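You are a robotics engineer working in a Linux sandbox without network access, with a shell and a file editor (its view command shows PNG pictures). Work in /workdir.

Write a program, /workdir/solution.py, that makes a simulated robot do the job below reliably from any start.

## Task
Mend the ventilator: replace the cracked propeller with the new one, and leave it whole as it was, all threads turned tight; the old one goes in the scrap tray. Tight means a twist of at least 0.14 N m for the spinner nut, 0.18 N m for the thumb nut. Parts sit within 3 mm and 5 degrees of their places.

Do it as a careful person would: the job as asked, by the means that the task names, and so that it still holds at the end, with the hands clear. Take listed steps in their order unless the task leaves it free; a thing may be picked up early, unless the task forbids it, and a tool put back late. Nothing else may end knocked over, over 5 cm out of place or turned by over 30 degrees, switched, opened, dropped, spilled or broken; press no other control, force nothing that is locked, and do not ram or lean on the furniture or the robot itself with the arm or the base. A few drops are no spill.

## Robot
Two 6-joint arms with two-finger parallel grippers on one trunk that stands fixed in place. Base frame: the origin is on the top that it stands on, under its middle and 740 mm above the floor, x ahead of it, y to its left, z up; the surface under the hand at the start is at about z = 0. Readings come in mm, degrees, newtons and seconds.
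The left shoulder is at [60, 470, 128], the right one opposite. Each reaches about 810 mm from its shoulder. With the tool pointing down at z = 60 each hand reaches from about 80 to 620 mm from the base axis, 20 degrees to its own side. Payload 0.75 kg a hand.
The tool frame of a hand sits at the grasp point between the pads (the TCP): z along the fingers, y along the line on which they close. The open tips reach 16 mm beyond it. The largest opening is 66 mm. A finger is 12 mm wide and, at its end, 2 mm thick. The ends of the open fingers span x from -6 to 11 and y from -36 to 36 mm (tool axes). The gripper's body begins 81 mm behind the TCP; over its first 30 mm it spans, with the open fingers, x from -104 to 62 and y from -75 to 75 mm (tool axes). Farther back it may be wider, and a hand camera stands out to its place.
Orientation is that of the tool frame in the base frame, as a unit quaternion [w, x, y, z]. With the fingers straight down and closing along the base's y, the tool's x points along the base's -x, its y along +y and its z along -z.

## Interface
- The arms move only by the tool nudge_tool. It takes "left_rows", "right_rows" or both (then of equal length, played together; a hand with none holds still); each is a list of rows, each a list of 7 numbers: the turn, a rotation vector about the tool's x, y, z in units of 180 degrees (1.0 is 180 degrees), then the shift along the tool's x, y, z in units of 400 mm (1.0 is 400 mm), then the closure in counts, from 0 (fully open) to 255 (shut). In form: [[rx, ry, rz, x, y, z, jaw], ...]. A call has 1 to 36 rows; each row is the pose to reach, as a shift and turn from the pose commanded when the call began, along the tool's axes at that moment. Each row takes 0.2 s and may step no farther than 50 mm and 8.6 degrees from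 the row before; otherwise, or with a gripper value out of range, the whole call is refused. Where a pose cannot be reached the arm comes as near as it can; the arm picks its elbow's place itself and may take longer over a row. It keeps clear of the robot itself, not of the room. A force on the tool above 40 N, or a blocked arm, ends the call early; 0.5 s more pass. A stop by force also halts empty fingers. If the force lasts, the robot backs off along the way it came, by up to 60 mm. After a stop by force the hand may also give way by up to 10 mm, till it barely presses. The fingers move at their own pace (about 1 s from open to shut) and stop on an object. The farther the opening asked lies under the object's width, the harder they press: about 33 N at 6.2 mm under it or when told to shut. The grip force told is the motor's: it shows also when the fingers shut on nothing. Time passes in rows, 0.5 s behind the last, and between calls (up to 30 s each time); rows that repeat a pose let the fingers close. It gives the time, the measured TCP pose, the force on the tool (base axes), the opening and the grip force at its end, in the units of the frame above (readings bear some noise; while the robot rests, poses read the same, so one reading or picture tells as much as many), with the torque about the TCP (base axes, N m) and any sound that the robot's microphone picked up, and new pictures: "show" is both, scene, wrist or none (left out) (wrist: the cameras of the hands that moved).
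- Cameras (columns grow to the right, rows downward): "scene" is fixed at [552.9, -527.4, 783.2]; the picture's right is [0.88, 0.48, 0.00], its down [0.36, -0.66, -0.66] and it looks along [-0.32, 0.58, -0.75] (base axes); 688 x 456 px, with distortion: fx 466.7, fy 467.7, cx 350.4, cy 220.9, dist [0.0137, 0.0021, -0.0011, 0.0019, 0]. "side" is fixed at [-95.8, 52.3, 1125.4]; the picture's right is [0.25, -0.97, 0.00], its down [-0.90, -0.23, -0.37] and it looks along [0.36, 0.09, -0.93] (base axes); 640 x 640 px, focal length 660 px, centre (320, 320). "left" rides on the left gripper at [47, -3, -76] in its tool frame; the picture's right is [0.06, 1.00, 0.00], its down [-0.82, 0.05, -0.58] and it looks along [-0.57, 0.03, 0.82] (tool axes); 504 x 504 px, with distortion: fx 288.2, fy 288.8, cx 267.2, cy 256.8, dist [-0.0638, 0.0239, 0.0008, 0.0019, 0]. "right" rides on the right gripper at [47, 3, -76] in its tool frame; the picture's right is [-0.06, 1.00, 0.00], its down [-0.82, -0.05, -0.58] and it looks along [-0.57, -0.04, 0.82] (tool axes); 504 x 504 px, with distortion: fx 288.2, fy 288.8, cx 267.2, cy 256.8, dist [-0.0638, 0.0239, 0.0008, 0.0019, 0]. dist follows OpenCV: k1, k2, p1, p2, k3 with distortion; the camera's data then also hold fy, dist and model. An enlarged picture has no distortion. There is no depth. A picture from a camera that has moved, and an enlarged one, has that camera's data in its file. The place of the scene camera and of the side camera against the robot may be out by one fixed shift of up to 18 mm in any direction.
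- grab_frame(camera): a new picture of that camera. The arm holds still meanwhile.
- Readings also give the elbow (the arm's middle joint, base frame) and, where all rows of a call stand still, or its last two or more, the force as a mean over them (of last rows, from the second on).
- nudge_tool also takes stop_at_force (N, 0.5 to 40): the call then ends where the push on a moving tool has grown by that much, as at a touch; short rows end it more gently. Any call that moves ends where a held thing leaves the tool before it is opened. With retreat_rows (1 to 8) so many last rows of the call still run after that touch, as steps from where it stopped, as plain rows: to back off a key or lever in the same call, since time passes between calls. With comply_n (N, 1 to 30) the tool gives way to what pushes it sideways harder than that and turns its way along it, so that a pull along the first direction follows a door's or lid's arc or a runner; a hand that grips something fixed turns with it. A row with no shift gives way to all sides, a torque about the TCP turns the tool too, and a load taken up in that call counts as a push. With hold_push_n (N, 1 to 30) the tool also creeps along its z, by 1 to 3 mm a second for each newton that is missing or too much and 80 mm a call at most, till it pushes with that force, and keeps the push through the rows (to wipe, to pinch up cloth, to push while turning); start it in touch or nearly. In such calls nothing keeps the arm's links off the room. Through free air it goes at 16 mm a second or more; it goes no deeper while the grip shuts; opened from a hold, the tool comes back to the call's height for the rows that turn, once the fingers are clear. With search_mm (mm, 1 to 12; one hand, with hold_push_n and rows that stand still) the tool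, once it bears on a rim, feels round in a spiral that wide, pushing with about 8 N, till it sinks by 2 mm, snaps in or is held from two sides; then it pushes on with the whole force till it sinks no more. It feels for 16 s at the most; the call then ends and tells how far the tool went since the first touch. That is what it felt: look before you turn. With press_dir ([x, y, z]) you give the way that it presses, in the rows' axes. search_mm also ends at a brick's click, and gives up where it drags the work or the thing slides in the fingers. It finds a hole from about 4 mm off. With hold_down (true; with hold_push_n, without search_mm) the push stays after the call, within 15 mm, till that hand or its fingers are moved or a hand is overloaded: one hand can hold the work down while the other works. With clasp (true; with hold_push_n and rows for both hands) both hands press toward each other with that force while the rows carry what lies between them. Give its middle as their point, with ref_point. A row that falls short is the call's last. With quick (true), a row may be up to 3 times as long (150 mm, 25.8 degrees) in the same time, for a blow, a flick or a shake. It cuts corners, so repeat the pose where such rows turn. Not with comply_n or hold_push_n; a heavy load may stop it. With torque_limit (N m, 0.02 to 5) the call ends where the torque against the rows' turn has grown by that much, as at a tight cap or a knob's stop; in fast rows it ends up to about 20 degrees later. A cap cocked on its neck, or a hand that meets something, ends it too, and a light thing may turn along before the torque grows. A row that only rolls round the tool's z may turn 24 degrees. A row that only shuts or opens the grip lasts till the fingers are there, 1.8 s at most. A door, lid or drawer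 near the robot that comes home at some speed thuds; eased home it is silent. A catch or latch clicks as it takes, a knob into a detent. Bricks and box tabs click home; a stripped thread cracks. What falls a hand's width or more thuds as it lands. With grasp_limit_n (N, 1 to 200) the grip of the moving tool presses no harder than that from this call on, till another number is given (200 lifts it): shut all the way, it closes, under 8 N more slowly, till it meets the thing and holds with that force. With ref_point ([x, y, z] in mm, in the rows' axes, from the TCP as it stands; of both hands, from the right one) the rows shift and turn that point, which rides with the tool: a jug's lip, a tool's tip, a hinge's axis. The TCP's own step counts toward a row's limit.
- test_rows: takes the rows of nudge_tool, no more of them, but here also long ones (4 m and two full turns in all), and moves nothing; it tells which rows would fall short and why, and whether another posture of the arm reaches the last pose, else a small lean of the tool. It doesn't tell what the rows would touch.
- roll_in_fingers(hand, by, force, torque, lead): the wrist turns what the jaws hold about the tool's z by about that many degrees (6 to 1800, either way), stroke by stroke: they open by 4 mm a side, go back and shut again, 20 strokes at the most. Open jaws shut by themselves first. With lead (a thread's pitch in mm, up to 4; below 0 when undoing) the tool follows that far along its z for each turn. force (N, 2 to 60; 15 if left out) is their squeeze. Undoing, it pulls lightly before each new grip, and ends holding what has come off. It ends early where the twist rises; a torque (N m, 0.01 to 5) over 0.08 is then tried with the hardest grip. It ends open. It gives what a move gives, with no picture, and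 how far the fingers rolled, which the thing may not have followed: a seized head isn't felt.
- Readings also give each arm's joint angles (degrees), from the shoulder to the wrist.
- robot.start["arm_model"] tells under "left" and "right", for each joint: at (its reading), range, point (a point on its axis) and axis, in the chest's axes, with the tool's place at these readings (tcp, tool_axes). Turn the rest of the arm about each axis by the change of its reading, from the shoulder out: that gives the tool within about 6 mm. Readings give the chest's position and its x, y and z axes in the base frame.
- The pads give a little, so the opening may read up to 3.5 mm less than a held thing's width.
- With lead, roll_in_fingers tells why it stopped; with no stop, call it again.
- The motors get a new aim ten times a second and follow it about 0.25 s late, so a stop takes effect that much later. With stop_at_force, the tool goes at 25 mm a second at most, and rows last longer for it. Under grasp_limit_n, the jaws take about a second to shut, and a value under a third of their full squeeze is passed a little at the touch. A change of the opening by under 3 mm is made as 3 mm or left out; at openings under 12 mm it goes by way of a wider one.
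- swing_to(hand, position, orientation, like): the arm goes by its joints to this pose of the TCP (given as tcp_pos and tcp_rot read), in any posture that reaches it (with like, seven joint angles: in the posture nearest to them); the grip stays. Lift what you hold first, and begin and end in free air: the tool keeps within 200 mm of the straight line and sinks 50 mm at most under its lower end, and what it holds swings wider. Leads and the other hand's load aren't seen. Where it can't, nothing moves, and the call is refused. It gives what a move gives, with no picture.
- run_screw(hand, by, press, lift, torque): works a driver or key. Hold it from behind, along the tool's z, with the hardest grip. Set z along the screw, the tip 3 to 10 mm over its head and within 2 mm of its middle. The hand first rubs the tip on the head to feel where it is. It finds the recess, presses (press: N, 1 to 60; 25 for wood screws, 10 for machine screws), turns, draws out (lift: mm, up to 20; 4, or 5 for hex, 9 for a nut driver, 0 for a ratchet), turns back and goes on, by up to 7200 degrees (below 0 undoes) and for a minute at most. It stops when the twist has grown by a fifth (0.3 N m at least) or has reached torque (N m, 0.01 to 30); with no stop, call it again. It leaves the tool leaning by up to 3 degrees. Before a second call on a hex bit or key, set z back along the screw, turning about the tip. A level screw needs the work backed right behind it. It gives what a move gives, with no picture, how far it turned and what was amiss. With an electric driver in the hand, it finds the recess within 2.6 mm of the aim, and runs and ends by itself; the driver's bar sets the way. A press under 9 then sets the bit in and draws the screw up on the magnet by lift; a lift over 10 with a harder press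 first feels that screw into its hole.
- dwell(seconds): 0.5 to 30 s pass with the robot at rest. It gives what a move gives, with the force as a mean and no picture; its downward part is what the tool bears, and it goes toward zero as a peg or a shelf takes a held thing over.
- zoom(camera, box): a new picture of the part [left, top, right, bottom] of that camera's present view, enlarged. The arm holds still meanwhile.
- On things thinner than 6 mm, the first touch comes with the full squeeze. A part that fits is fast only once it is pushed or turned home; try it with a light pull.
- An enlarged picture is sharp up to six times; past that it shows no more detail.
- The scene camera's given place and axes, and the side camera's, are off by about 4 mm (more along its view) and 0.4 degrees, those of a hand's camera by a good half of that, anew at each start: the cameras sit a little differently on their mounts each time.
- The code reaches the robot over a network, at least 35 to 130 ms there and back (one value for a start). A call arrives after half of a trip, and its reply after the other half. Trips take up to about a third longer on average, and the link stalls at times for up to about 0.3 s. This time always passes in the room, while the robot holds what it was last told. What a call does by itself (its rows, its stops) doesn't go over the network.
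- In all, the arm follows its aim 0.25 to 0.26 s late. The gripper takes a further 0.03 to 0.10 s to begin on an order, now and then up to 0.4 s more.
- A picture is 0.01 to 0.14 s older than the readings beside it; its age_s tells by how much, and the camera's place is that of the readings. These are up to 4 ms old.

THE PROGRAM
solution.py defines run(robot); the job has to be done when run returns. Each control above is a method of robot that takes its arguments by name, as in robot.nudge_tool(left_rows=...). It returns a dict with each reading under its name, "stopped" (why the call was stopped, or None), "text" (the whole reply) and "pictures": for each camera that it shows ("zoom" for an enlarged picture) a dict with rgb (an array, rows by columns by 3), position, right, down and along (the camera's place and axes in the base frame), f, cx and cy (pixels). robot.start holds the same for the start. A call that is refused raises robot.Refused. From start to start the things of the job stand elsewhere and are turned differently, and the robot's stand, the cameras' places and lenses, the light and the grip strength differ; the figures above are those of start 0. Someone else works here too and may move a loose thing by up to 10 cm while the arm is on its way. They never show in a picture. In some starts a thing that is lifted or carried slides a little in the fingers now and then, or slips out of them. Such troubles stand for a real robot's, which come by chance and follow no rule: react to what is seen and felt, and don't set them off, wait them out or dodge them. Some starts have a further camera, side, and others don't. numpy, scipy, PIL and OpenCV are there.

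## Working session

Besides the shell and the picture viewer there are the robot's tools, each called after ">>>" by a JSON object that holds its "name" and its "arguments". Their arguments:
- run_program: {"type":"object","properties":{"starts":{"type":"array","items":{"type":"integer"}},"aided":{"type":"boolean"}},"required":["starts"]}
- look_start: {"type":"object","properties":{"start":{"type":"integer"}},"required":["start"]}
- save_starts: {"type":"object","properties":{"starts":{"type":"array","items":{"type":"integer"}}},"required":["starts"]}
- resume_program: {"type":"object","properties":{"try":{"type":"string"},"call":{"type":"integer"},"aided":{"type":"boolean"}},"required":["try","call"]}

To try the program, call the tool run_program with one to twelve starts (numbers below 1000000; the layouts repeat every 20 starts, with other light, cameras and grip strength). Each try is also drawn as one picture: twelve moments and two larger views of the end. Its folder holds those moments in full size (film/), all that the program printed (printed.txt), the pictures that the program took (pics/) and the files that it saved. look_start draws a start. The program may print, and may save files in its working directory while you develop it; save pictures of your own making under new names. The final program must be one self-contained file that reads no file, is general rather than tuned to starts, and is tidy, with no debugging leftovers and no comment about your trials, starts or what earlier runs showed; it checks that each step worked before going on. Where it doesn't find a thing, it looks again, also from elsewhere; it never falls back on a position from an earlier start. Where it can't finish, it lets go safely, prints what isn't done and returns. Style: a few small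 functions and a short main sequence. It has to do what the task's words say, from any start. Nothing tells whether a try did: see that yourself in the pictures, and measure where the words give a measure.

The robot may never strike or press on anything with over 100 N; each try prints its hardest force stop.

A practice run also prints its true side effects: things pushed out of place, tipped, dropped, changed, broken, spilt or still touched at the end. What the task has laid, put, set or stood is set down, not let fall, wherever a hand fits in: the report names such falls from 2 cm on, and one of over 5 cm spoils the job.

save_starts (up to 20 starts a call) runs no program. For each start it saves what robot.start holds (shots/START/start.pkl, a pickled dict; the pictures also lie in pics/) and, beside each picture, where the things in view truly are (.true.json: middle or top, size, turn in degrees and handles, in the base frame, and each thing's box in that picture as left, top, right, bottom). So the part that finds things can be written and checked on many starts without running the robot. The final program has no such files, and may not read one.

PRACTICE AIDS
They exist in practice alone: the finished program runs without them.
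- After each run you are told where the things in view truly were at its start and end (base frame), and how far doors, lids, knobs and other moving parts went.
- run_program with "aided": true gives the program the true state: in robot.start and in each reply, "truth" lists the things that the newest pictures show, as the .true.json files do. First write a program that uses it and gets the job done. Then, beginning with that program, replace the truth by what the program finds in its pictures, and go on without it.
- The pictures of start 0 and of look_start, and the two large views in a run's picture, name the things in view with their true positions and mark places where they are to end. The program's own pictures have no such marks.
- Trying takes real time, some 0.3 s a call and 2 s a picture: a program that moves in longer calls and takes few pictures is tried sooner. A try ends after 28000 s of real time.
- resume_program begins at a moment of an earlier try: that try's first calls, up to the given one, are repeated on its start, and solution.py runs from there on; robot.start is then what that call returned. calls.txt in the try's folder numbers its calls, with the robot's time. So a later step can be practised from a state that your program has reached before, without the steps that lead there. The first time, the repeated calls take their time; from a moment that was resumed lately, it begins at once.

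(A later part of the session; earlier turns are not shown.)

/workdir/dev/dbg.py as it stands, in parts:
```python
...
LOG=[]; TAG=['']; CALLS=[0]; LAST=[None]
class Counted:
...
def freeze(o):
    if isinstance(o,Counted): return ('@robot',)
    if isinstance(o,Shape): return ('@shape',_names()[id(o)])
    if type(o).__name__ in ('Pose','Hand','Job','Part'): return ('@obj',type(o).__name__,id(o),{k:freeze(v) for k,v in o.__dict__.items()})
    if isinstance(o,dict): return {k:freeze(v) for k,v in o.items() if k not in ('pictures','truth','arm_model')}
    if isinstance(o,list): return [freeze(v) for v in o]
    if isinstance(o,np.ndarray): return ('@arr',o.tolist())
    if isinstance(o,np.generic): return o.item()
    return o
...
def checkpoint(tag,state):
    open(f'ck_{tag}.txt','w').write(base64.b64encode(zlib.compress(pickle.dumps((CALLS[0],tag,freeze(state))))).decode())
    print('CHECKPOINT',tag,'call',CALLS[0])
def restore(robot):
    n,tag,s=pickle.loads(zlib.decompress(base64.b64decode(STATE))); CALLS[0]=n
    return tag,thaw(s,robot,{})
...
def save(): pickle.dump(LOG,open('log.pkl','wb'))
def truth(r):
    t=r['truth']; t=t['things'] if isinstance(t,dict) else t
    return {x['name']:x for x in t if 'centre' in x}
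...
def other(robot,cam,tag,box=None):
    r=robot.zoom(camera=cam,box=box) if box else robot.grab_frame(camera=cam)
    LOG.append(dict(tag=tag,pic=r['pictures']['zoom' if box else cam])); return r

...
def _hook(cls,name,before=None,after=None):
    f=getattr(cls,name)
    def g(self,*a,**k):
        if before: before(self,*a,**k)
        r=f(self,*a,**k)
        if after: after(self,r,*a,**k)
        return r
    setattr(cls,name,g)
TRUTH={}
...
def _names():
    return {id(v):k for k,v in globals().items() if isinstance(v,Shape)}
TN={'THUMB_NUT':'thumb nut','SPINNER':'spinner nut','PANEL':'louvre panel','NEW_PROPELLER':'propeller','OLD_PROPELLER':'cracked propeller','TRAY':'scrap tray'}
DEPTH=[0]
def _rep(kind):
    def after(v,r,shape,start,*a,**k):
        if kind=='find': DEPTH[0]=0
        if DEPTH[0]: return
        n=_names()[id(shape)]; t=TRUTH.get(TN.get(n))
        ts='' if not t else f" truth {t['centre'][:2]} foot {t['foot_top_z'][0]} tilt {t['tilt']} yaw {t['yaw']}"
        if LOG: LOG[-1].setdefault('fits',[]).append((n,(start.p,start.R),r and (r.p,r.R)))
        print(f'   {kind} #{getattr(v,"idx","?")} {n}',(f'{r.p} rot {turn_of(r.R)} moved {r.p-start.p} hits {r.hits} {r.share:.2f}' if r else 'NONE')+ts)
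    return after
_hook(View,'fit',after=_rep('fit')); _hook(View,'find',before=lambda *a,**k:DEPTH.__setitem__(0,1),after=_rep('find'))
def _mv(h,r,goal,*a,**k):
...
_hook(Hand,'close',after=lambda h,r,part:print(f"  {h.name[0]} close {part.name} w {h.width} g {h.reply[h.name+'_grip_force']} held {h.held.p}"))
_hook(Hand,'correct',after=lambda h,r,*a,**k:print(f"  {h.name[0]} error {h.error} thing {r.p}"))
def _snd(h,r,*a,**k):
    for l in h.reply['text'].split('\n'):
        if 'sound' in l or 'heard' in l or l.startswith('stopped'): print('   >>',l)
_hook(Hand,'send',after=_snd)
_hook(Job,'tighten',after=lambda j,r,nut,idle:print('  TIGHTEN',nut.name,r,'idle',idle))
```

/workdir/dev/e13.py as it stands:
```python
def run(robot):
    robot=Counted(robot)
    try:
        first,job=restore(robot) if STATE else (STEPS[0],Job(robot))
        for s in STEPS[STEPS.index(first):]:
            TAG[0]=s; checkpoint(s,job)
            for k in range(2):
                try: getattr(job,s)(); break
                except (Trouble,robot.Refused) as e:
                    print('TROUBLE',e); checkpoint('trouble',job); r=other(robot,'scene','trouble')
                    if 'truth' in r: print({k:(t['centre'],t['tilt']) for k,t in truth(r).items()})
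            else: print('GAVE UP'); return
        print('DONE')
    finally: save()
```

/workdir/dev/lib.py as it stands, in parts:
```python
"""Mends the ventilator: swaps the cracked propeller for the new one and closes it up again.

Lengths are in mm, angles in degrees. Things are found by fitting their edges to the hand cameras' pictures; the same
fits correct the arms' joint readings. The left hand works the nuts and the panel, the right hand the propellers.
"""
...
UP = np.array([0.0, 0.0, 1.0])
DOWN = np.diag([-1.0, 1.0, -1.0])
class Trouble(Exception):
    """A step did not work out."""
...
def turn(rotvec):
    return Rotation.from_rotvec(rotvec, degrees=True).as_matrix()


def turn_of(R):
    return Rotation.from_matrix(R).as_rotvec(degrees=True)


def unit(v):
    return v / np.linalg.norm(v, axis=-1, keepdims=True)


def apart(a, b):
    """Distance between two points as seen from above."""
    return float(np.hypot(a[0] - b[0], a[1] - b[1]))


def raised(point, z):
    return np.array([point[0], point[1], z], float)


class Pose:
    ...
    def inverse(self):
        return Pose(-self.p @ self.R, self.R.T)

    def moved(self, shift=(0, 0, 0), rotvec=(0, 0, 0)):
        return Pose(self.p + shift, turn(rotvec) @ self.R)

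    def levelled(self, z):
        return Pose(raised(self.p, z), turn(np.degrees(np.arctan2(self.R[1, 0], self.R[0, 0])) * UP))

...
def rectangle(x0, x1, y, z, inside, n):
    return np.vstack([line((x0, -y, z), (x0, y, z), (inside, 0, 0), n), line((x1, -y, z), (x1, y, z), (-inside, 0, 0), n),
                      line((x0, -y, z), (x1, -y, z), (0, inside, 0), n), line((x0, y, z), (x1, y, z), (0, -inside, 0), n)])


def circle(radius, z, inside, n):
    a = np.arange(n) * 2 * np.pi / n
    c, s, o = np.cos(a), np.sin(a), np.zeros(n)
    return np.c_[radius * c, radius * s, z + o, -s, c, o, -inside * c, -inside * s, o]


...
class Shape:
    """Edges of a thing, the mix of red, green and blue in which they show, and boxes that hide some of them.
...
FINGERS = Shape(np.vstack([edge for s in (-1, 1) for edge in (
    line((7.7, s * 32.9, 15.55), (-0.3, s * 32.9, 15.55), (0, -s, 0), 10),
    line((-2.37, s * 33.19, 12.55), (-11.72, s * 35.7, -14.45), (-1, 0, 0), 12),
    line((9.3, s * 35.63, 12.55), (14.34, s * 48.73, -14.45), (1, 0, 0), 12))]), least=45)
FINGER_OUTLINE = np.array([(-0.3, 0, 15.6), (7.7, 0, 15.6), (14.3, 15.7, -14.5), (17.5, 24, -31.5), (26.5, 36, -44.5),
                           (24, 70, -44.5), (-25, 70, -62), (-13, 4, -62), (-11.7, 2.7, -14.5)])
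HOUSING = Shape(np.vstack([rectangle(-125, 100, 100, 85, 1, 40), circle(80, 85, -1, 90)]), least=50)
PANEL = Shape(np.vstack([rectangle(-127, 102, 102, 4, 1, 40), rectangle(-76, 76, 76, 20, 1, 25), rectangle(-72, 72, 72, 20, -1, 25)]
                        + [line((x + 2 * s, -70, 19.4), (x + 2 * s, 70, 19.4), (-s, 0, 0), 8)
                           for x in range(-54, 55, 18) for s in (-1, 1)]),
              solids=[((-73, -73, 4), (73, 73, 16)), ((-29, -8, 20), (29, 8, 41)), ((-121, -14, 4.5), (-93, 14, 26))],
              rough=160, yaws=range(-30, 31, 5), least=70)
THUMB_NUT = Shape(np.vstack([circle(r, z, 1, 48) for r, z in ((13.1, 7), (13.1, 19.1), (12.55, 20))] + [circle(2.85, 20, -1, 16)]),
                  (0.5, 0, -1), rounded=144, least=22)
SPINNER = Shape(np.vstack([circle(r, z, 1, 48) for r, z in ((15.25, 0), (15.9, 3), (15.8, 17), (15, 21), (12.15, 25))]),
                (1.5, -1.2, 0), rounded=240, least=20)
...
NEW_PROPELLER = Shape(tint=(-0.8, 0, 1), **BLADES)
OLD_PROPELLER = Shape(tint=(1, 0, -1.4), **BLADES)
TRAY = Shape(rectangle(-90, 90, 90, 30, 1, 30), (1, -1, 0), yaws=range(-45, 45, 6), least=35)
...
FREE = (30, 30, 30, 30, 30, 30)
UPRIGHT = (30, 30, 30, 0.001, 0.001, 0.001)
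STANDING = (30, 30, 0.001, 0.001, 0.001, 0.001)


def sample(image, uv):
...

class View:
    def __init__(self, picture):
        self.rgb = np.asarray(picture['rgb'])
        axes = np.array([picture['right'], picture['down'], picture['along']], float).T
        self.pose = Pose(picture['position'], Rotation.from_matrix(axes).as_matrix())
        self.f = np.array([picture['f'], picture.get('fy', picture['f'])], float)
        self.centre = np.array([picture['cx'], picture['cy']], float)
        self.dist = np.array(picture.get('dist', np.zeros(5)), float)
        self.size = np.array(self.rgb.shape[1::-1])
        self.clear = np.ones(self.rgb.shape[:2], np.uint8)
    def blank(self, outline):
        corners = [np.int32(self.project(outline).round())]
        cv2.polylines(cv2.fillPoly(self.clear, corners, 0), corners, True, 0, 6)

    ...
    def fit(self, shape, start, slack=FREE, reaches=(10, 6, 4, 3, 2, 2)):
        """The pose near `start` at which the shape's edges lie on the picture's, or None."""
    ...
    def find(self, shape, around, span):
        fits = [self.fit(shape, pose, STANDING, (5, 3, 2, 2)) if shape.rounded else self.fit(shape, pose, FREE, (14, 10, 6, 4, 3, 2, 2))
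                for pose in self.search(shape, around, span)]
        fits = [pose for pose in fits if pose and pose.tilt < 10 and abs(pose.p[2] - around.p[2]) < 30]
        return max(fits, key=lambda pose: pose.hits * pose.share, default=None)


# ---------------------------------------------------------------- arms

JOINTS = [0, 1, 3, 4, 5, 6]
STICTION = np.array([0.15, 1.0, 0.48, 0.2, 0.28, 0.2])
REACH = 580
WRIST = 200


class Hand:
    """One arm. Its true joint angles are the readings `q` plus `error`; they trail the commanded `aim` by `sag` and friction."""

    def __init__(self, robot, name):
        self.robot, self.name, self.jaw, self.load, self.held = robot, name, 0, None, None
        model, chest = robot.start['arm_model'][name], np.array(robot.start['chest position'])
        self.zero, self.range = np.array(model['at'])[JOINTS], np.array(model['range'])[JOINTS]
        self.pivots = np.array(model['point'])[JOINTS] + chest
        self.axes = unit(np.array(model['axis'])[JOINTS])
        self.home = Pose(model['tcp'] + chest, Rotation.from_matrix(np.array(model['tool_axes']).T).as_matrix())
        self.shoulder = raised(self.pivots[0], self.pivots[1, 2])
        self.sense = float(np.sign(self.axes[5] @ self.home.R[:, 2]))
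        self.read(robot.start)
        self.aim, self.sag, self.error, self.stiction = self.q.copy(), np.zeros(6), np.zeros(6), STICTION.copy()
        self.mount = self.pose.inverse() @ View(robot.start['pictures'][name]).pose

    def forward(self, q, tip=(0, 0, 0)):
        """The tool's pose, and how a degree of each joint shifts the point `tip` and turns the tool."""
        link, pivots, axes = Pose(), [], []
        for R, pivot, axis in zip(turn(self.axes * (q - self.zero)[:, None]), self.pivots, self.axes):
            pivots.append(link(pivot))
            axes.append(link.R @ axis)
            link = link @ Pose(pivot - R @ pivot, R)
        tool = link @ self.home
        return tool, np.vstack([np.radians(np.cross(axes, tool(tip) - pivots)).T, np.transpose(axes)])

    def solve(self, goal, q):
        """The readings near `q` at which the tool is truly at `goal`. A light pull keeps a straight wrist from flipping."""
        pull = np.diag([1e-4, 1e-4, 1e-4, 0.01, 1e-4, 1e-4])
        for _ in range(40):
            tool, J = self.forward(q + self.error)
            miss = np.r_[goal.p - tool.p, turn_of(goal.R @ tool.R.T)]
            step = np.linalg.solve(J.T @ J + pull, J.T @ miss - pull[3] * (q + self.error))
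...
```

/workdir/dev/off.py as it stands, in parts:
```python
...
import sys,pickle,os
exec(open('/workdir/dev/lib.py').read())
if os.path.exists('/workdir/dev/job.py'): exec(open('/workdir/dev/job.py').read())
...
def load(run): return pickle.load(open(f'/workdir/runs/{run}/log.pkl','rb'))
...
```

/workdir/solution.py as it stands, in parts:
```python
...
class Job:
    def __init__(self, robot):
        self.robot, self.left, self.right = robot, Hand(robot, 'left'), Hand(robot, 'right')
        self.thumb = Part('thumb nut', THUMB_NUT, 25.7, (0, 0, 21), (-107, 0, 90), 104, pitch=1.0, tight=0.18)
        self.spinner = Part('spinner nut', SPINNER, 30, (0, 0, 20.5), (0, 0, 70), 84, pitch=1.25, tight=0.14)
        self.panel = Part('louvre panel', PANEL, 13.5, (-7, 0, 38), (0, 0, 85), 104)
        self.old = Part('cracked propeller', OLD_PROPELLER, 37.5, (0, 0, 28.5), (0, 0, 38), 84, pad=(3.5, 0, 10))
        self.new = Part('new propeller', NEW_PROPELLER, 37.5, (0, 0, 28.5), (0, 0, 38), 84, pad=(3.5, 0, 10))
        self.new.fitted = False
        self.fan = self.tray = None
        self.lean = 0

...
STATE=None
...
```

View /tmp/a.png

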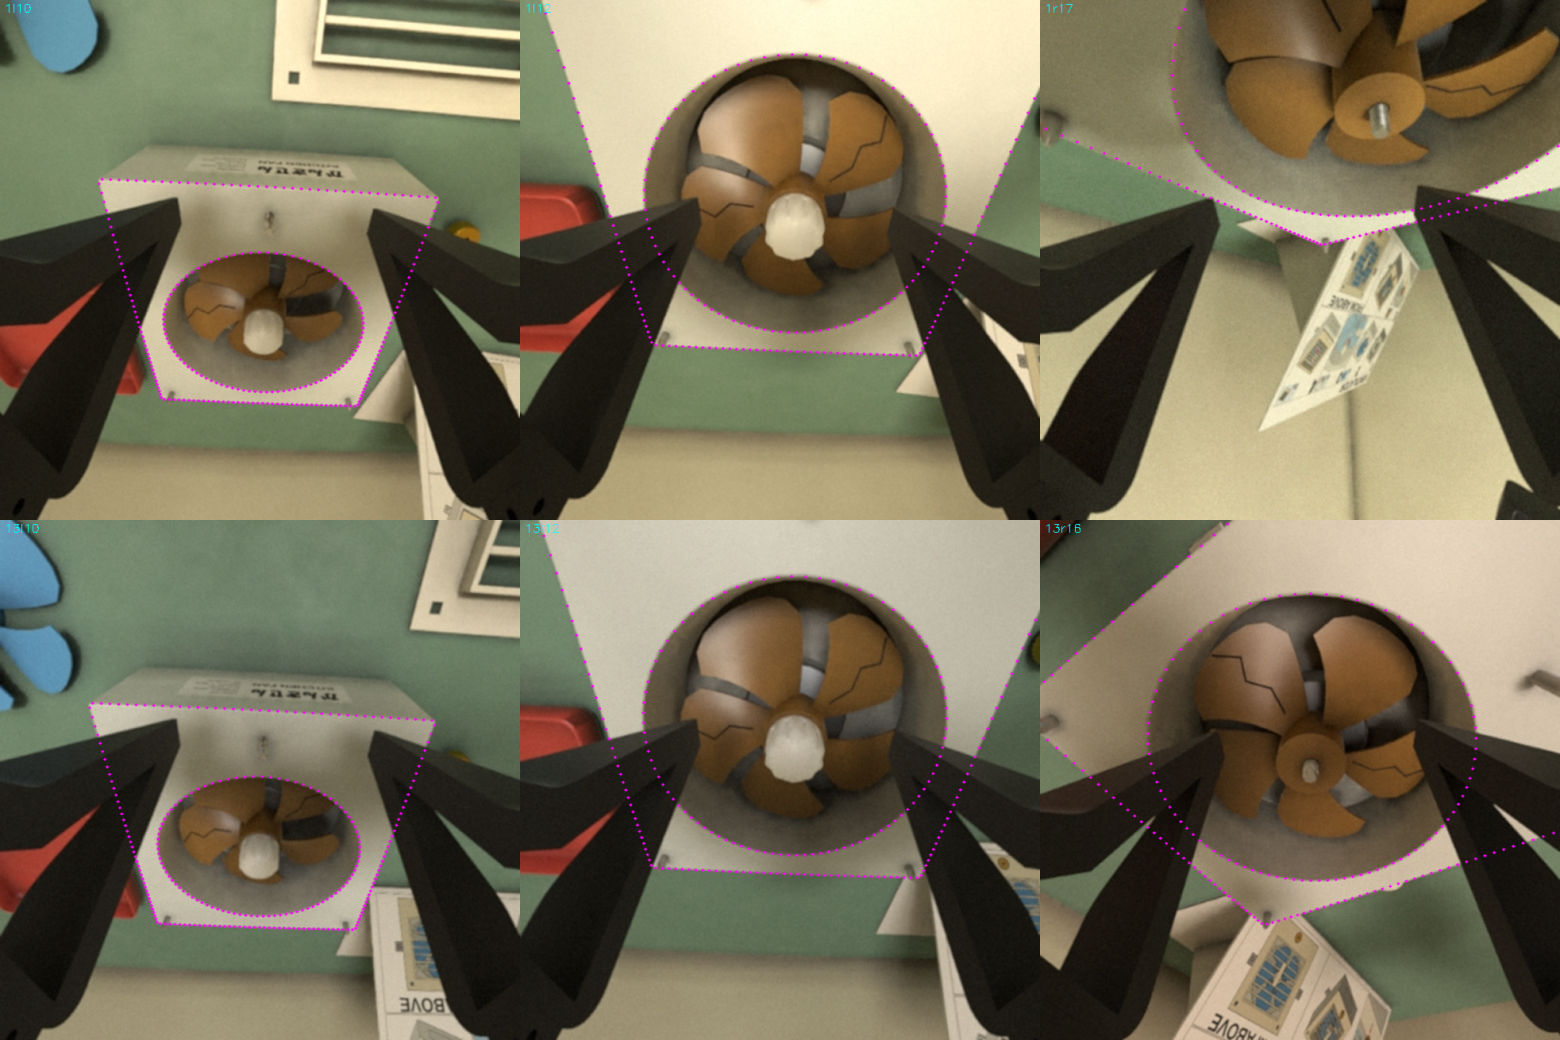

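```bash
cd /workdir; mkdir -p dev/v1; cp dev/lib.py dev/job.py dev/dbg.py dev/e13.py dev/v1/
python3 - <<'EOF'
s=open('dev/lib.py').read()
def rep(a,b,n=1):
    global s
    assert s.count(a)>=1,a
    s=s.replace(a,b)
rep('''Lengths are in mm, angles in degrees. Things are found by fitting their edges to the hand cameras' pictures; the same
fits correct the arms' joint readings. The left hand works the nuts and the panel, the right hand the propellers.''',
'''Lengths are in mm, angles in degrees. Things are found by fitting their edges to the hand cameras' pictures. Each arm
first calibrates its joints on the louvre panel. The left hand works the nuts and the panel, the right one the propellers.''')
rep('''HOUSING = Shape(np.vstack([rectangle(-125, 100, 100, 85, 1, 40), circle(80, 85, -1, 90)]), least=50)
''','')
rep('''STANDING = (30, 30, 0.001, 0.001, 0.001, 0.001)
''','''STANDING = (30, 30, 0.001, 0.001, 0.001, 0.001)
THREADED = (0.1, 0.1, 30, 0.001, 0.001, 0.001)
''')
rep('''class View:
''','''def best_of(fits):
    return max(filter(None, fits), key=lambda pose: pose.hits * pose.share, default=None)


class View:
''')
rep('''        fits = [pose for pose in fits if pose and pose.tilt < 10 and abs(pose.p[2] - around.p[2]) < 30]
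        return max(fits, key=lambda pose: pose.hits * pose.share, default=None)''',
'''        return best_of(pose for pose in fits if pose and pose.tilt < 12 and abs(pose.p[2] - around.p[2]) < 30)''')
i=s.index('# ---------------------------------------------------------------- arms')
s=s[:i]+'''# ---------------------------------------------------------------- arms

JOINTS = [0, 1, 3, 4, 5, 6]
STICTION = np.array([0.15, 1.0, 0.48, 0.2, 0.28, 0.2])
REACH = 580
WRIST = 200
FINGERTIP = np.array([0, 0, 16])
CLEAR = 160


class Hand:
    """One arm. Its true joint angles are the readings `q` plus `error`; they trail the commanded `aim` by `sag` and friction.

    Each arm has a frame of its own, within a few centimetres of the base frame; `fan` is the ventilator's pose in it.
    """

    def __init__(self, robot, name):
        self.robot, self.name, self.jaw, self.load, self.held, self.fan = robot, name, 0, None, None, None
        model, chest = robot.start['arm_model'][name], np.array(robot.start['chest position'])
        self.zero, self.range = np.array(model['at'])[JOINTS], np.array(model['range'])[JOINTS]
        self.pivots = np.array(model['point'])[JOINTS] + chest
        self.axes = unit(np.array(model['axis'])[JOINTS])
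        self.home = Pose(model['tcp'] + chest, Rotation.from_matrix(np.array(model['tool_axes']).T).as_matrix())
        self.shoulder = raised(self.pivots[0], self.pivots[1, 2])
        self.sense = float(np.sign(self.axes[5] @ self.home.R[:, 2]))
        self.read(robot.start)
        self.aim, self.sag, self.stiction = self.q.copy(), np.zeros(6), STICTION.copy()
        self.error, self.rise, self.lean = np.zeros(6), 0, 0
        self.mount = self.pose.inverse() @ View(robot.start['pictures'][name]).pose

    def forward(self, q, tip=(0, 0, 0)):
        """The tool's pose, and how a degree of each joint shifts the point `tip` and turns the tool."""
        link, pivots, axes = Pose(), [], []
        for R, pivot, axis in zip(turn(self.axes * (q - self.zero)[:, None]), self.pivots, self.axes):
            pivots.append(link(pivot))
            axes.append(link.R @ axis)
            link = link @ Pose(pivot - R @ pivot, R)
        tool = link @ self.home
        return tool, np.vstack([np.radians(np.cross(axes, tool(tip) - pivots)).T, np.transpose(axes)])

    def truly(self, q, tip=(0, 0, 0)):
        tool, J = self.forward(q + self.error, tip)
        return Pose(tool.p + self.rise * UP, tool.R), J

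    def solve(self, goal, q):
        """The readings near `q` at which the tool is truly at `goal`. A light pull keeps a straight wrist from flipping."""
        pull = np.diag([1e-4, 1e-4, 1e-4, 0.01, 1e-4, 1e-4])
        for _ in range(40):
            tool, J = self.truly(q)
            miss = np.r_[goal.p - tool.p, turn_of(goal.R @ tool.R.T)]
            step = np.linalg.solve(J.T @ J + pull, J.T @ miss - pull[3] * (q + self.error))
            q = q + step / max(1, np.abs(step).max() / 15)
            if np.abs(step).max() < 0.002 and np.abs(miss).max() < 3 and (self.range[:, 0] < q).all() and (q < self.range[:, 1]).all():
                return q
        raise Trouble(f'the {self.name} arm cannot reach {goal.p.round()}')

    def reaches(self, pose):
        return np.linalg.norm(pose((0, 0, -WRIST)) - self.shoulder) < REACH

    def facing(self, point, lean=0, swing=0):
        """The tool turned away from the shoulder (and on by `swing`), its fingers leaning outward."""
        out = point - self.shoulder
        return turn((np.degrees(np.arctan2(out[1], out[0])) + swing) * UP) @ turn((0, -lean, 0)) @ DOWN

    def lookout(self, point, height, back=30, swing=0):
        """A pose within reach from which the camera has `point` in clear view."""
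        R = self.facing(point, 0, swing)
        pose = Pose(raised(point, height) + back * R[:, 0], R)
        while not self.reaches(pose):
            pose = pose.moved(-5 * UP if pose.p[2] > CLEAR + 25 else 5 * unit(raised(self.shoulder - pose.p, 0)))
        return pose

    @property
    def pose(self):
        return self.truly(self.q)[0]

    @property
    def wrist(self):
        return self.q[5] * self.sense

    @property
    def foot(self):
        return self.pose(self.held.p)

    def read(self, reply):
        name = self.name
        self.width, self.twist = reply[name + '_width'], reply[name + '_moment'][2]
        q = np.array(reply[name + '_joint angles'])[JOINTS]
        tool, J = self.forward(q)
        self.q = q + np.linalg.solve(J[:3].T @ J[:3] + 3 * np.eye(6), J[:3].T @ (reply[name + '_tcp_pos'] - tool.p))
        return reply

    def send(self, rows, aim, may_stop=False, **options):
        stopped = self.read(self.robot.nudge_tool(**{self.name + '_rows': rows}, **options))['stopped']
        self.aim = self.q.copy() if stopped else aim
        if self.load and self.width < self.load.width - 6:
            part, self.load = self.load, None
            part.pose = (self.pose @ self.held).levelled(0)
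            raise Trouble(f'the {part.name} slipped out of the fingers')
        if stopped and not may_stop:
            raise Trouble(f'the {self.name} arm was {stopped}')
        return stopped

    def play(self, aims, may_stop=False):
        for first in range(0, len(aims), 36):
            origin, part = self.forward(self.aim)[0].inverse(), aims[first:first + 36]
            steps = [origin @ self.forward(q)[0] for q in part]
            rows = [[*(turn_of(s.R) / 180).tolist(), *(s.p / 400).tolist(), self.jaw] for s in steps]
            if self.send(rows, part[-1], may_stop):
                break

    def move(self, goal, step=25, press=False, gain=0.4):
        """Goes straight to `goal`, leading each joint by its friction. With `press` the lead stays on."""
        here = self.pose
        shift, rotvec = goal.p - here.p, turn_of(goal.R @ here.R.T)
        n = int(np.ceil(max(np.linalg.norm(shift) / step, np.linalg.norm(rotvec) / 5, 1)))
        q, aims = self.q, []
        for k in np.arange(1, n + 1) / n:
            before, q = q, self.solve(here.moved(k * shift, k * rotvec), q)
            way = np.clip((q - before) / 0.06, -1, 1)
            aims.append(q + self.sag + self.stiction * way)
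        self.play([(self.aim + aims[0]) / 2] + aims + [aims[-1], aims[-1]] + ([] if press else [q + self.sag]), press)
        if not press:
            short = np.clip(q - self.q, -1, 1) * (0.7 if np.linalg.norm(shift) > 30 else gain)
            self.sag = self.sag + 0.7 * short
            self.stiction = np.clip(self.stiction + 0.3 * short * way, 0.5 * STICTION, 1.6 * STICTION)

    def travel(self, goal, height=CLEAR):
        """Up to `height`, across, and on to `goal`, with the wrist wound the right way round."""
        here, wrist = self.pose, self.sense * self.solve(goal, np.r_[self.q[:5], 0])[5]
        if apart(here.p, goal.p) > 15 and here.p[2] < height - 10:
            self.move(Pose(raised(here.p, height), here.R))
        if abs(wrist - self.wrist) > 100:
            self.wind_to(wrist)
        if apart(here.p, goal.p) > 15 and goal.p[2] < height - 10:
            self.move(Pose(raised(goal.p, height), goal.R))
        self.move(goal)

    def trim(self, point, tip=(0, 0, 0), within=0.6):
        """Brings the tool's point `tip` over `point` with the two joints that stick least."""
        for _ in range(6):
            tool, J = self.truly(self.q, tip)
            if apart(point, tool(tip)) < within:
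                break
            lever, step = J[:2, [0, 4]], np.zeros(6)
            step[[0, 4]] = np.clip(np.linalg.solve(lever, (point - tool(tip))[:2]), -1.5, 1.5)
            step[[0, 4]] *= np.abs(step[[0, 4]]) * np.linalg.norm(lever, axis=0) > 0.5 * within
            q = self.q + step
            aim = q + self.sag + self.stiction * np.sign(step)
            self.play([aim, aim, q + self.sag])
            self.sag = self.sag + 0.4 * np.clip(q - self.q, -0.5, 0.5) * (step != 0)

    def settle(self, goal, tip=(0, 0, 0), within=0.6):
        for _ in range(3):
            self.move(goal, 8, gain=0.7)
            if abs(self.pose.p[2] - goal.p[2]) < 1.5 and apart(self.pose.p, goal.p) < 2.5:
                break
        self.trim(goal(tip), tip, within)

    def roll(self, degrees, step=23.5, **options):
        """Turns the tool about its fingers, clockwise as seen from the wrist."""
        n = int(np.ceil(abs(degrees) / step)) or 1
        angles = (degrees * np.arange(1, n + 1) / n + 180) % 360 - 180
        rows = [[0, 0, float(a) / 180, 0, 0, 0, self.jaw] for a in angles]
        return self.send(rows, self.aim + [0, 0, 0, 0, 0, degrees * self.sense], bool(options), **options)

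    def wind_to(self, angle, **options):
        return self.roll(angle - self.aim[5] * self.sense, **options)

    def relax(self):
        self.play([self.q + self.sag])

    def open(self, width=66):
        self.load, self.jaw = None, int(round(255 * (1 - width / 66)))
        self.play([self.aim])

    def close(self, part):
        self.jaw = 255
        self.play([self.aim])
        if abs(self.width - part.width) > 4:
            raise Trouble(f'the fingers closed to {self.width} mm, not on the {part.name}')
        self.load, self.held = part, self.pose.inverse() @ part.pose

    def holding(self, point, R):
        """The tool's pose, turned much like `R`, that has the held part upright with its foot at `point`."""
        R = turn(np.degrees(np.cross(R @ self.held.R[:, 2], UP))) @ R
        return Pose(point - R @ self.held.p, R)

    def look(self):
        view = View(self.robot.grab_frame(camera=self.name)['pictures'][self.name])
        view.pose = self.pose @ self.mount
        for side in (-1, 1):
            view.blank(self.pose((FINGER_OUTLINE + (0, self.width / 2, 0)) * (1, side, 1)))
        return view

    def seek(self, name, shape, around, height=200, span=160):
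        """Looks for a thing from above `around` and then from the places round about."""
        for offset in ((0, 0), (-110, 0), (0, 110), (0, -110), (90, 0), (-110, 110), (-110, -110)):
            spot = around.moved((*offset, 0))
            if apart(spot.p, self.shoulder) > 200:
                self.travel(self.lookout(spot.p, height))
                seen = self.look().find(shape, spot, span)
                if seen:
                    return seen
        raise Trouble(f'the {name} is nowhere to be seen')

    def place_camera(self, spot):
        """Measures where the camera sits from the open fingertips in its picture, over some spot where they stand out."""
        for offset in ((0, 0, 0), (0, -40, 0), (-40, 40, 0), (40, 40, 0)):
            self.travel(self.lookout(spot + offset, 290), 270)
            view = self.look()
            view.pose, view.clear = self.mount, np.ones_like(view.clear)
            tips = best_of(view.fit(FINGERS, Pose(), UPRIGHT, (reach, 0.7 * reach, 8, 4, 2, 2)) for reach in (4, 10, 20, 30))
            if tips:
                self.mount = tips.inverse() @ self.mount
                return
        raise Trouble(f'the {self.name} camera does not show its fingers')

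    def calibrate(self, seat, guess):
        """Looks at the panel on its `seat` from several sides, to learn the arm's errors and the ventilator's pose."""
        self.fan = self.seek('ventilator', PANEL, guess @ Pose(seat), 290, 230).levelled(0)
        mount, sightings = self.mount, []
        for height, back, swing in ((280, 150, 0), (210, 90, -45), (185, 30, 0), (210, 90, 45), (185, 130, 15),
                                    (250, 60, -20), (250, 60, 30), (220, 110, -10)):
            self.travel(self.lookout(self.fan.p, height, back, swing))
            view = self.look()
            seen = view.find(PANEL, self.fan @ Pose(seat), 40)
            if seen and seen.hits > 270:
                sightings.append((self.q, view.pose.inverse() @ seen))
                self.explain(sightings, seat, mount)
            if len(sightings) == 5:
                break
        if len(sightings) < 3:
            raise Trouble(f'the {self.name} camera does not show the ventilator clearly')

    def explain(self, sightings, seat, mount):
        """Takes on the joint errors, height, camera tilt and ventilator pose that agree best with the sightings."""
        fan, spread = self.fan, (0.3, 0.4, 3, 2, 4, 2, 0.3, 0.3, 100, 100, 20)

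        def misfit(x):
            self.error, self.rise = np.r_[0, x[:5]], x[5]
            self.mount = Pose(FINGERTIP, turn((x[6], x[7], 0))) @ Pose(-FINGERTIP) @ mount
            self.fan = fan.moved((x[8], x[9], 0), x[10] * UP)
            offs = [(self.fan @ Pose(seat)).inverse() @ self.truly(q)[0] @ self.mount @ seen for q, seen in sightings]
            return np.r_[np.ravel([(off.p / 0.3, turn_of(off.R) / 0.1) for off in offs]), x / spread]
        near = least_squares(misfit, np.zeros(11), method='lm').x
        misfit(least_squares(misfit, near, loss='soft_l1', max_nfev=30).x)


'''
open('dev/lib.py','w').write(s)
EOF
cat > dev/job.py <<'EOF'
# ---------------------------------------------------------------- handling the parts

CARRY = 128
STROKE = 165
THREAD_TURNS = 6
ROLL_FRICTION = 0.05


class Part:
    """A part that `hand` takes `width` wide at its point `grip`, with the tool's point `pad`.

    `seat` is where its foot belongs on the ventilator, `entry` the height of the stud or shaft that it goes over, and
    `parking` where it may wait meanwhile. `fitted` tells whether it is on the ventilator.
    """
    pad = np.zeros(3)

    def __init__(self, name, hand, shape, width, grip, seat, entry, parking=()):
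        self.name, self.hand, self.shape, self.width, self.grip = name, hand, shape, width, grip
        self.seat, self.entry = hand.fan @ Pose(seat), entry
        self.parking = [hand.fan((x, y, 0)) for x, y in parking]
        self.pose, self.fitted = self.seat, True

    def attitude(self, pose):
        """How the tool is turned to handle the part at `pose`."""
        return self.hand.fan.R @ DOWN

    def grasp(self, back=0, R=None):
        R = self.attitude(self.pose) if R is None else R
        return Pose(self.pose(self.grip) - R @ self.pad - back * R[:, 2], R)

    def take(self):
        self.hand.open(self.width + 15)
        self.hand.settle(self.grasp(), self.pad)
        self.hand.close(self)

    def fetch(self):
        """Picks the loose part up, looking again on the way in case it has been moved."""
        hand = self.hand
        if hand.load is not self:
            hand.open()
            self.pose = hand.seek(self.name, self.shape, self.pose)
            for back in (70, 30):
                for _ in range(3):
                    hand.travel(self.grasp(back), self.pose.p[2] + 100)
                    before, self.pose = self.pose, hand.look().find(self.shape, self.pose, 20) or self.pose
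                    if self.pose is before:
                        raise Trouble(f'the {self.name} is no longer where it was')
                    if apart(before.p, self.pose.p) < 6:
                        break
            self.take()
            hand.move(hand.pose.moved(30 * UP), 10)
        self.check_hold()

    def check_hold(self):
        """Measures how the part sits in the fingers, in which it may have slid down."""
        hand = self.hand
        view, known, slack = hand.look(), hand.pose @ hand.held, UPRIGHT if self.shape.rounded else FREE
        seen = best_of(view.fit(self.shape, known.moved(-slide * UP), slack) for slide in (0, 4, 8, 12))
        if seen:
            hand.held = hand.pose.inverse() @ seen

    def carry(self, foot, R):
        self.hand.travel(self.hand.holding(foot, R), self.hand.holding(CARRY * UP, R).p[2])
        self.check_hold()

    def lower(self, foot, R):
        """Presses the held part down toward `foot` and gives how far above that it stays."""
        self.hand.move(self.hand.holding(foot - 4 * UP, R), 5, press=True)
        return self.hand.foot[2] - foot[2]

    def let_go(self):
        hand = self.hand
        self.pose = (hand.pose @ hand.held).levelled(hand.foot[2])
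        hand.relax()
        hand.open(self.width + 15)
        hand.move(hand.pose.moved(35 * UP), 12)

    def set_down(self, spots):
        for spot in spots:
            R = self.attitude(Pose(spot, self.seat.R))
            self.carry(spot + 35 * UP, R)
            if self.lower(spot, R) < 6:
                self.let_go()
                self.pose = self.pose.levelled(spot[2])
                return
        raise Trouble(f'there is no room to set the {self.name} down')

    def aligned(self):
        """How the tool is turned to put the held part on its seat."""
        return self.attitude(self.seat)

    def slide_on(self, aim):
        """Lowers the part from just over its stud or shaft and tells whether it went on."""
        R = self.aligned()
        return self.lower(raised(aim, self.entry - 6.5), R) < 2.5 and self.lower(self.seat.p, R) < 3

    def insert(self):
        """Sets the held part on its stud or shaft; where it catches, tries again a little to each side."""
        hand = self.hand
        self.carry(raised(self.seat.p, self.entry + 20), self.aligned())
        for radius, angle in [(0, 0), (0, 0)] + [(r, a) for r in (1.8, 3.4) for a in range(0, 360, 60)]:
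            aim = self.seat.p + turn(angle * UP) @ (radius, 0, 0)
            hand.settle(hand.holding(raised(aim, self.entry + 4), self.aligned()), hand.held.p, 0.4)
            if self.slide_on(aim):
                self.fitted = True
                return
            hand.move(hand.holding(raised(self.seat.p, self.entry + 10), self.aligned()), 8)
            self.check_hold()
        raise Trouble(f'the {self.name} does not go on')

    def on_seat(self, view):
        return view.find(self.shape, self.seat, 8)

    def inspect(self):
        """Looks for the part at its seat and gives the pose that it is seen in there, or None."""
        self.hand.open()
        for back in (35, 60):
            goal = Pose(self.seat(self.grip), self.attitude(self.seat)) @ Pose(-self.pad - (0, 0, back))
            self.hand.travel(goal)
            seen = self.on_seat(self.hand.look())
            if seen:
                return seen
        return None

    def take_off(self):
        self.pose = self.inspect() or self.pose
        self.take()
        self.fitted = False
        self.hand.move(self.hand.pose.moved((self.entry + 14 - self.pose.p[2]) * UP), 6)

    def fasten(self):
        if self.hand.load:
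            self.let_go()

    def remove(self):
        if self.fitted:
            self.take_off()
        self.fetch()
        self.set_down(self.parking)

    def install(self):
        if not self.fitted:
            self.fetch()
            self.insert()
        self.fasten()
        seen = self.inspect()
        if not seen:
            raise Trouble(f'the {self.name} is not to be seen in its place')
        if np.linalg.norm(seen.p - self.seat.p) > 2.5 or seen.tilt > 3:
            self.take_off()
            raise Trouble(f'the {self.name} did not sit right')

    def recover(self):
        """After a mishap: frees the hand from a fitted part, and looks whether the part is on the ventilator."""
        hand = self.hand
        hand.relax()
        if self.fitted or not hand.load:
            hand.open(min(self.width + 20, 66))
            hand.move(hand.pose.moved(max(min(CLEAR - hand.pose.p[2], 50), 0) * UP), 12)
            seen = self.inspect()
            self.pose, self.fitted = seen or self.pose, bool(seen)


class Panel(Part):
    def attitude(self, pose):
        return pose.R @ DOWN

    def aligned(self):
        return self.seat.R @ self.hand.held.R.T


class Propeller(Part):
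    pad = np.array([3.5, 0, 10])

    def attitude(self, pose):
        return self.hand.facing(pose.p, self.hand.lean)


class Nut(Part):
    """A part on a thread of that `pitch`, which it is `turns` short of having run down; it is tight at the twist `due`."""

    def __init__(self, *part, pitch, due):
        super().__init__(*part)
        self.pitch, self.due, self.turns = pitch, due, 0

    def on_seat(self, view):
        return best_of(view.fit(self.shape, self.seat.moved(z * UP), THREADED, (5, 3, 2, 2)) for z in (0, 3, 6))

    def slide_on(self, aim):
        self.turns = THREAD_TURNS
        return self.lower(raised(aim, self.entry - 6.5), self.aligned()) < 1.2

    def regrip(self, wrist):
        """Lets go of the nut, winds the wrist to `wrist` and takes the nut again."""
        hand = self.hand
        hand.relax()
        hand.open(self.width + 10)
        hand.wind_to(wrist)
        self.pose = self.seat.moved(np.clip(self.turns, 0, THREAD_TURNS) * self.pitch * UP)
        goal = self.grasp(R=hand.holding(self.pose.p, hand.pose.R).R)
        if abs(goal.p[2] - hand.pose.p[2]) > 2.5 or hand.pose.tilt > 1.5:
            hand.settle(goal, within=1.2)
        hand.trim(goal.p, within=1.2)
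        hand.close(self)

    def reach_for(self):
        if self.hand.load is not self:
            self.pose = self.seat.moved(np.clip(self.turns, 0, THREAD_TURNS) * self.pitch * UP)
            self.hand.travel(self.grasp(35))
            self.take()

    def take_off(self):
        """Unscrews the nut stroke by stroke, till it follows a light pull."""
        hand = self.hand
        self.reach_for()
        for _ in range(14):
            self.regrip(STROKE)
            hand.wind_to(-STROKE)
            self.turns += STROKE / 180
            if self.turns > THREAD_TURNS:
                before = hand.pose
                hand.move(before.moved(10 * UP), press=True)
                if hand.pose.p[2] - before.p[2] > 4.5:
                    self.fitted = False
                    hand.move(hand.holding(raised(self.seat.p, CARRY), before.R), 8)
                    return
        raise Trouble(f'the {self.name} does not come off')

    def fasten(self):
        """Runs the nut down stroke by stroke, the last turn slowly, and tightens it."""
        hand, idle = self.hand, [ROLL_FRICTION]
        self.reach_for()
        hand.relax()
        hand.move(hand.pose.moved(-UP), press=True)
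        for _ in range(12):
            before = hand.wrist
            stopped = hand.wind_to(STROKE, step=23.5 if self.turns > 1.2 else 9.6, torque_limit=0.1)
            self.turns -= (hand.wrist - before) / 360
            if not stopped:
                idle.append(hand.twist)
            elif self.tighten(np.median(idle)):
                self.turns = 0
                self.let_go()
                return
            self.regrip(-STROKE)
        raise Trouble(f'the {self.name} does not tighten')

    def tighten(self, idle):
        """Turns on in small steps till the twist is well over what is due, or the fingers slip at no less than that."""
        hand, twists = self.hand, []
        if hand.wrist > STROKE - 40:
            self.regrip(0)
        for _ in range(12):
            hand.roll(3)
            twists.append(hand.twist - idle)
            if len(twists) > 1 and np.mean(twists[-2:]) > 1.6 * self.due:
                return True
        return np.sort(twists)[-4:].mean() > 1.2 * self.due


# ---------------------------------------------------------------- the job

PANEL_SEAT = (0, 0, 85)
LEFT_REST = np.array([170, 290, 0])
RIGHT_REST = np.array([190, -290, 0])


class Job:
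    def __init__(self, robot):
        self.left, self.right = Hand(robot, 'left'), Hand(robot, 'right')

    def rest(self, hand):
        hand.travel(hand.lookout(LEFT_REST if hand is self.left else RIGHT_REST, 250))

    def survey(self):
        """Calibrates both arms on the ventilator and lays out where its parts sit and may be parked."""
        left, right = self.left, self.right
        right.place_camera(RIGHT_REST)
        left.place_camera(np.array([200, 70, 0]))
        left.calibrate(PANEL_SEAT, Pose((250, 60, 0)))
        self.rest(left)
        right.calibrate(PANEL_SEAT, left.fan)
        self.rest(right)
        top = right.fan((0, 0, CLEAR + 5))
        right.lean = next((a for a in range(45) if right.reaches(Pose(top, right.facing(top, a)))), 45)
        aside = 200 - left.fan.p[1]
        self.thumb = Nut('thumb nut', left, THUMB_NUT, 25.7, (0, 0, 21), (-107, 0, 90), 104, [(-65, 180), (-65, 230)], pitch=1, due=0.18)
        self.spinner = Nut('spinner nut', left, SPINNER, 30, (0, 0, 20.5), (0, 0, 70), 84, [(10, 180), (10, 230)], pitch=1.25, due=0.14)
        self.panel = Panel('louvre panel', left, PANEL, 13.5, (-7, 0, 38), PANEL_SEAT, 104, [(-265, aside), (-265, aside + 40)])
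        self.old = Propeller('cracked propeller', right, OLD_PROPELLER, 37.5, (0, 0, 28.5), (0, 0, 38), 84)
        self.new = Propeller('new propeller', right, NEW_PROPELLER, 37.5, (0, 0, 28.5), (0, 0, 38), 84)
        self.new.pose, self.new.fitted = Pose((170, -170, 0)), False
        self.tray = right.fan.moved((60, -240, 0))

    def scrap(self):
        """Takes the cracked propeller off, noting where the shaft is, and lays it in the tray."""
        hand, old = self.right, self.old
        self.rest(self.left)
        if not hand.load:
            hand.open()
            self.tray = hand.seek('scrap tray', TRAY, self.tray, 230).levelled(0)
        if old.fitted:
            old.take_off()
            self.new.seat = old.pose
        old.fetch()
        old.set_down([self.tray((0, 0, 4))])
        hand.open()
        self.tray = hand.seek('scrap tray', TRAY, self.tray, 230).levelled(0)
        old.pose = hand.seek(old.name, old.shape, old.pose)
        if np.abs(self.tray.inverse()(old.pose.p)).max() > 20:
            raise Trouble('the cracked propeller is not in the tray')

    def renew(self):
        self.new.install()
        self.rest(self.right)

    def steps(self):
        return [('take the thumb nut off', self.thumb, self.thumb.remove),
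                ('take the louvre panel off', self.panel, self.panel.remove),
                ('take the spinner nut off', self.spinner, self.spinner.remove),
                ('put the cracked propeller in the scrap tray', self.old, self.scrap),
                ('fit the new propeller', self.new, self.renew),
                ('screw the spinner nut on', self.spinner, self.spinner.install),
                ('put the louvre panel back', self.panel, self.panel.install),
                ('screw the thumb nut on', self.thumb, self.thumb.install)]


EOF
cat > dev/main.py <<'EOF'
def attempt(robot, action, recover=None, tries=7):
    """Tries an action till it works, recovering in between, and tells whether it did."""
    for k in range(tries):
        try:
            if k and recover:
                recover()
            action()
            return True
        except (Trouble, robot.Refused) as trouble:
            print('Trouble:', trouble)
    return False


def run(robot):
    job = Job(robot)
    if not attempt(robot, job.survey, tries=2):
        print('Not done: the whole job, for want of a clear sight of the ventilator.')
        return
    steps = job.steps()
    while steps and attempt(robot, steps[0][2], steps[0][1].recover):
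        steps.pop(0)
    for hand in (job.left, job.right):
        attempt(robot, lambda: job.rest(hand), tries=2)
    print('Not done: ' + '; '.join(step[0] for step in steps) if steps else 'The ventilator is mended.')
EOF
python3 - <<'EOF'
s=open('/workdir/dev/dbg.py').read()
s=s.replace("type(o).__name__ in ('Pose','Hand','Job','Part')","type(o).__name__ in ('Pose','Hand','Job','Part','Nut','Panel','Propeller')")
s=s.replace("_hook(Hand,'correct',after=lambda h,r,*a,**k:print(f\"  {h.name[0]} error {h.error} thing {r.p}\"))","_hook(Hand,'explain',after=lambda h,r,*a,**k:print(f\"  {h.name[0]} error {h.error} rise {h.rise:.2f} fan {h.fan.p} {turn_of(h.fan.R)[2]:.2f}\"))")
s=s.replace("_hook(Job,'tighten',after=lambda j,r,nut,idle:print('  TIGHTEN',nut.name,r,'idle',idle))","""_hook(Nut,'tighten',after=lambda n,r,idle:print('  TIGHTEN',n.name,r,'idle',idle,'turns',round(n.turns,2)))
def _rd(h,r,*a): h.reply=r; h.force=np.array(r[h.name+'_force'])
_hook(Hand,'read',after=_rd)
_hook(Part,'inspect',after=lambda p,r:print('  INSPECT',p.name,None if r is None else f'{r.p-p.seat.p} tilt {r.tilt:.1f} hits {r.hits} {r.share:.2f}'))
def _h0(p): p._h=p.hand.held; DEPTH[0]=1
def _h1(p,r):
    DEPTH[0]=0; h=p.hand; a,b=h.pose@p._h,h.pose@h.held; t=TRUTH.get(TN[_names()[id(p.shape)]]); del p._h
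    print(f'  HOLD #{len(LOG)-1}',p.name,'NONE' if (a.p==b.p).all() else f'moved {b.p-a.p} tilt {b.tilt:.1f} at {b.p}','' if not t else f"truth {t['centre'][:2]} foot {t['foot_top_z'][0]} tilt {t['tilt']}")
_hook(Part,'check_hold',before=_h0,after=_h1)
for _c in (Part,Nut): _hook(_c,'slide_on',after=lambda p,r,aim:print('  SLIDE_ON',p.name,r,p.hand.foot-p.seat.p))""")
s=s.replace("        if kind=='find': DEPTH[0]=0\n        if DEPTH[0]: return","        if kind=='find': DEPTH[0]-=1\n        if DEPTH[0] or shape is FINGERS: return")
s=s.replace("DEPTH.__setitem__(0,1)","DEPTH.__setitem__(0,DEPTH[0]+1)")
s=s.replace("_hook(Hand,'send',after=_snd)","")
s=s.replace("def _snd(h,r,*a,**k):\n    for l in h.reply['text'].split('\\n'):","def _snd(h,r,*a,**k):\n    for l in r['text'].split('\\n'):")
s+="_hook(Hand,'read',after=_snd)\n"
open('/workdir/dev/dbg.py','w').write(s)
EOF
cat > dev/e17.py <<'EOF'
_attempt=attempt
def run(robot):
    robot=Counted(robot)
    try:
        first,job=restore(robot) if STATE else ('0',Job(robot))
        if not STATE and not attempt(robot,job.survey,tries=2): print('GAVE UP survey'); return
        again=first.endswith('t'); first=int(first.split('_')[0])
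        for i,(name,part,step) in list(enumerate(job.steps()))[first:]:
            TAG[0]=name; print('STEP',i,name)
            if not again: checkpoint(str(i),job)
            for k in range(7):
                try:
                    if k or again: again=False; part.recover()
                    step(); break
                except (Trouble,robot.Refused) as e:
                    print('TROUBLE',e); checkpoint(f'{i}_{k}t',job)
                    r=other(robot,'scene','trouble')
                    if 'truth' in r: print('  TRUTH',{k:(t['centre'],t['tilt']) for k,t in truth(r).items()})
            else: print('GAVE UP'); return
        job.rest(job.left)
        print('DONE',job.left.reply['clock'])
    finally: save()
EOF
cat > dev/mk.sh <<'EOF'
#!/bin/bash
# mk.sh experiment.py [checkpoint file]   |   mk.sh final
cd /workdir
if [ "$1" = final ]; then cat dev/lib.py dev/job.py dev/main.py > solution.py
else { cat dev/lib.py dev/job.py dev/main.py dev/dbg.py; if [ -n "$2" ]; then echo "STATE='$(cat $2)'"; else echo "STATE=None"; fi; cat dev/$1; } > solution.py; fi
python3 -c "import ast;ast.parse(open('/workdir/solution.py').read())"
EOF
# keep the tool's output short: the debug log goes to a file
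python3 - <<'EOF'
s=open('/workdir/dev/dbg.py').read()
s=s.replace("LOG=[];","import builtins\n_OUT=open('dbg.txt','w')\ndef print(*a):\n    builtins.print(*a,file=_OUT,flush=True)\n    if str(a[0]).startswith(('TROUBLE','GAVE','DONE')): builtins.print(*a)\nLOG=[];",1)
open('/workdir/dev/dbg.py','w').write(s)
EOF
dev/mk.sh e17.py; python3 -m pyflakes solution.py 2>/dev/null | head
```

```text
(no output)
```

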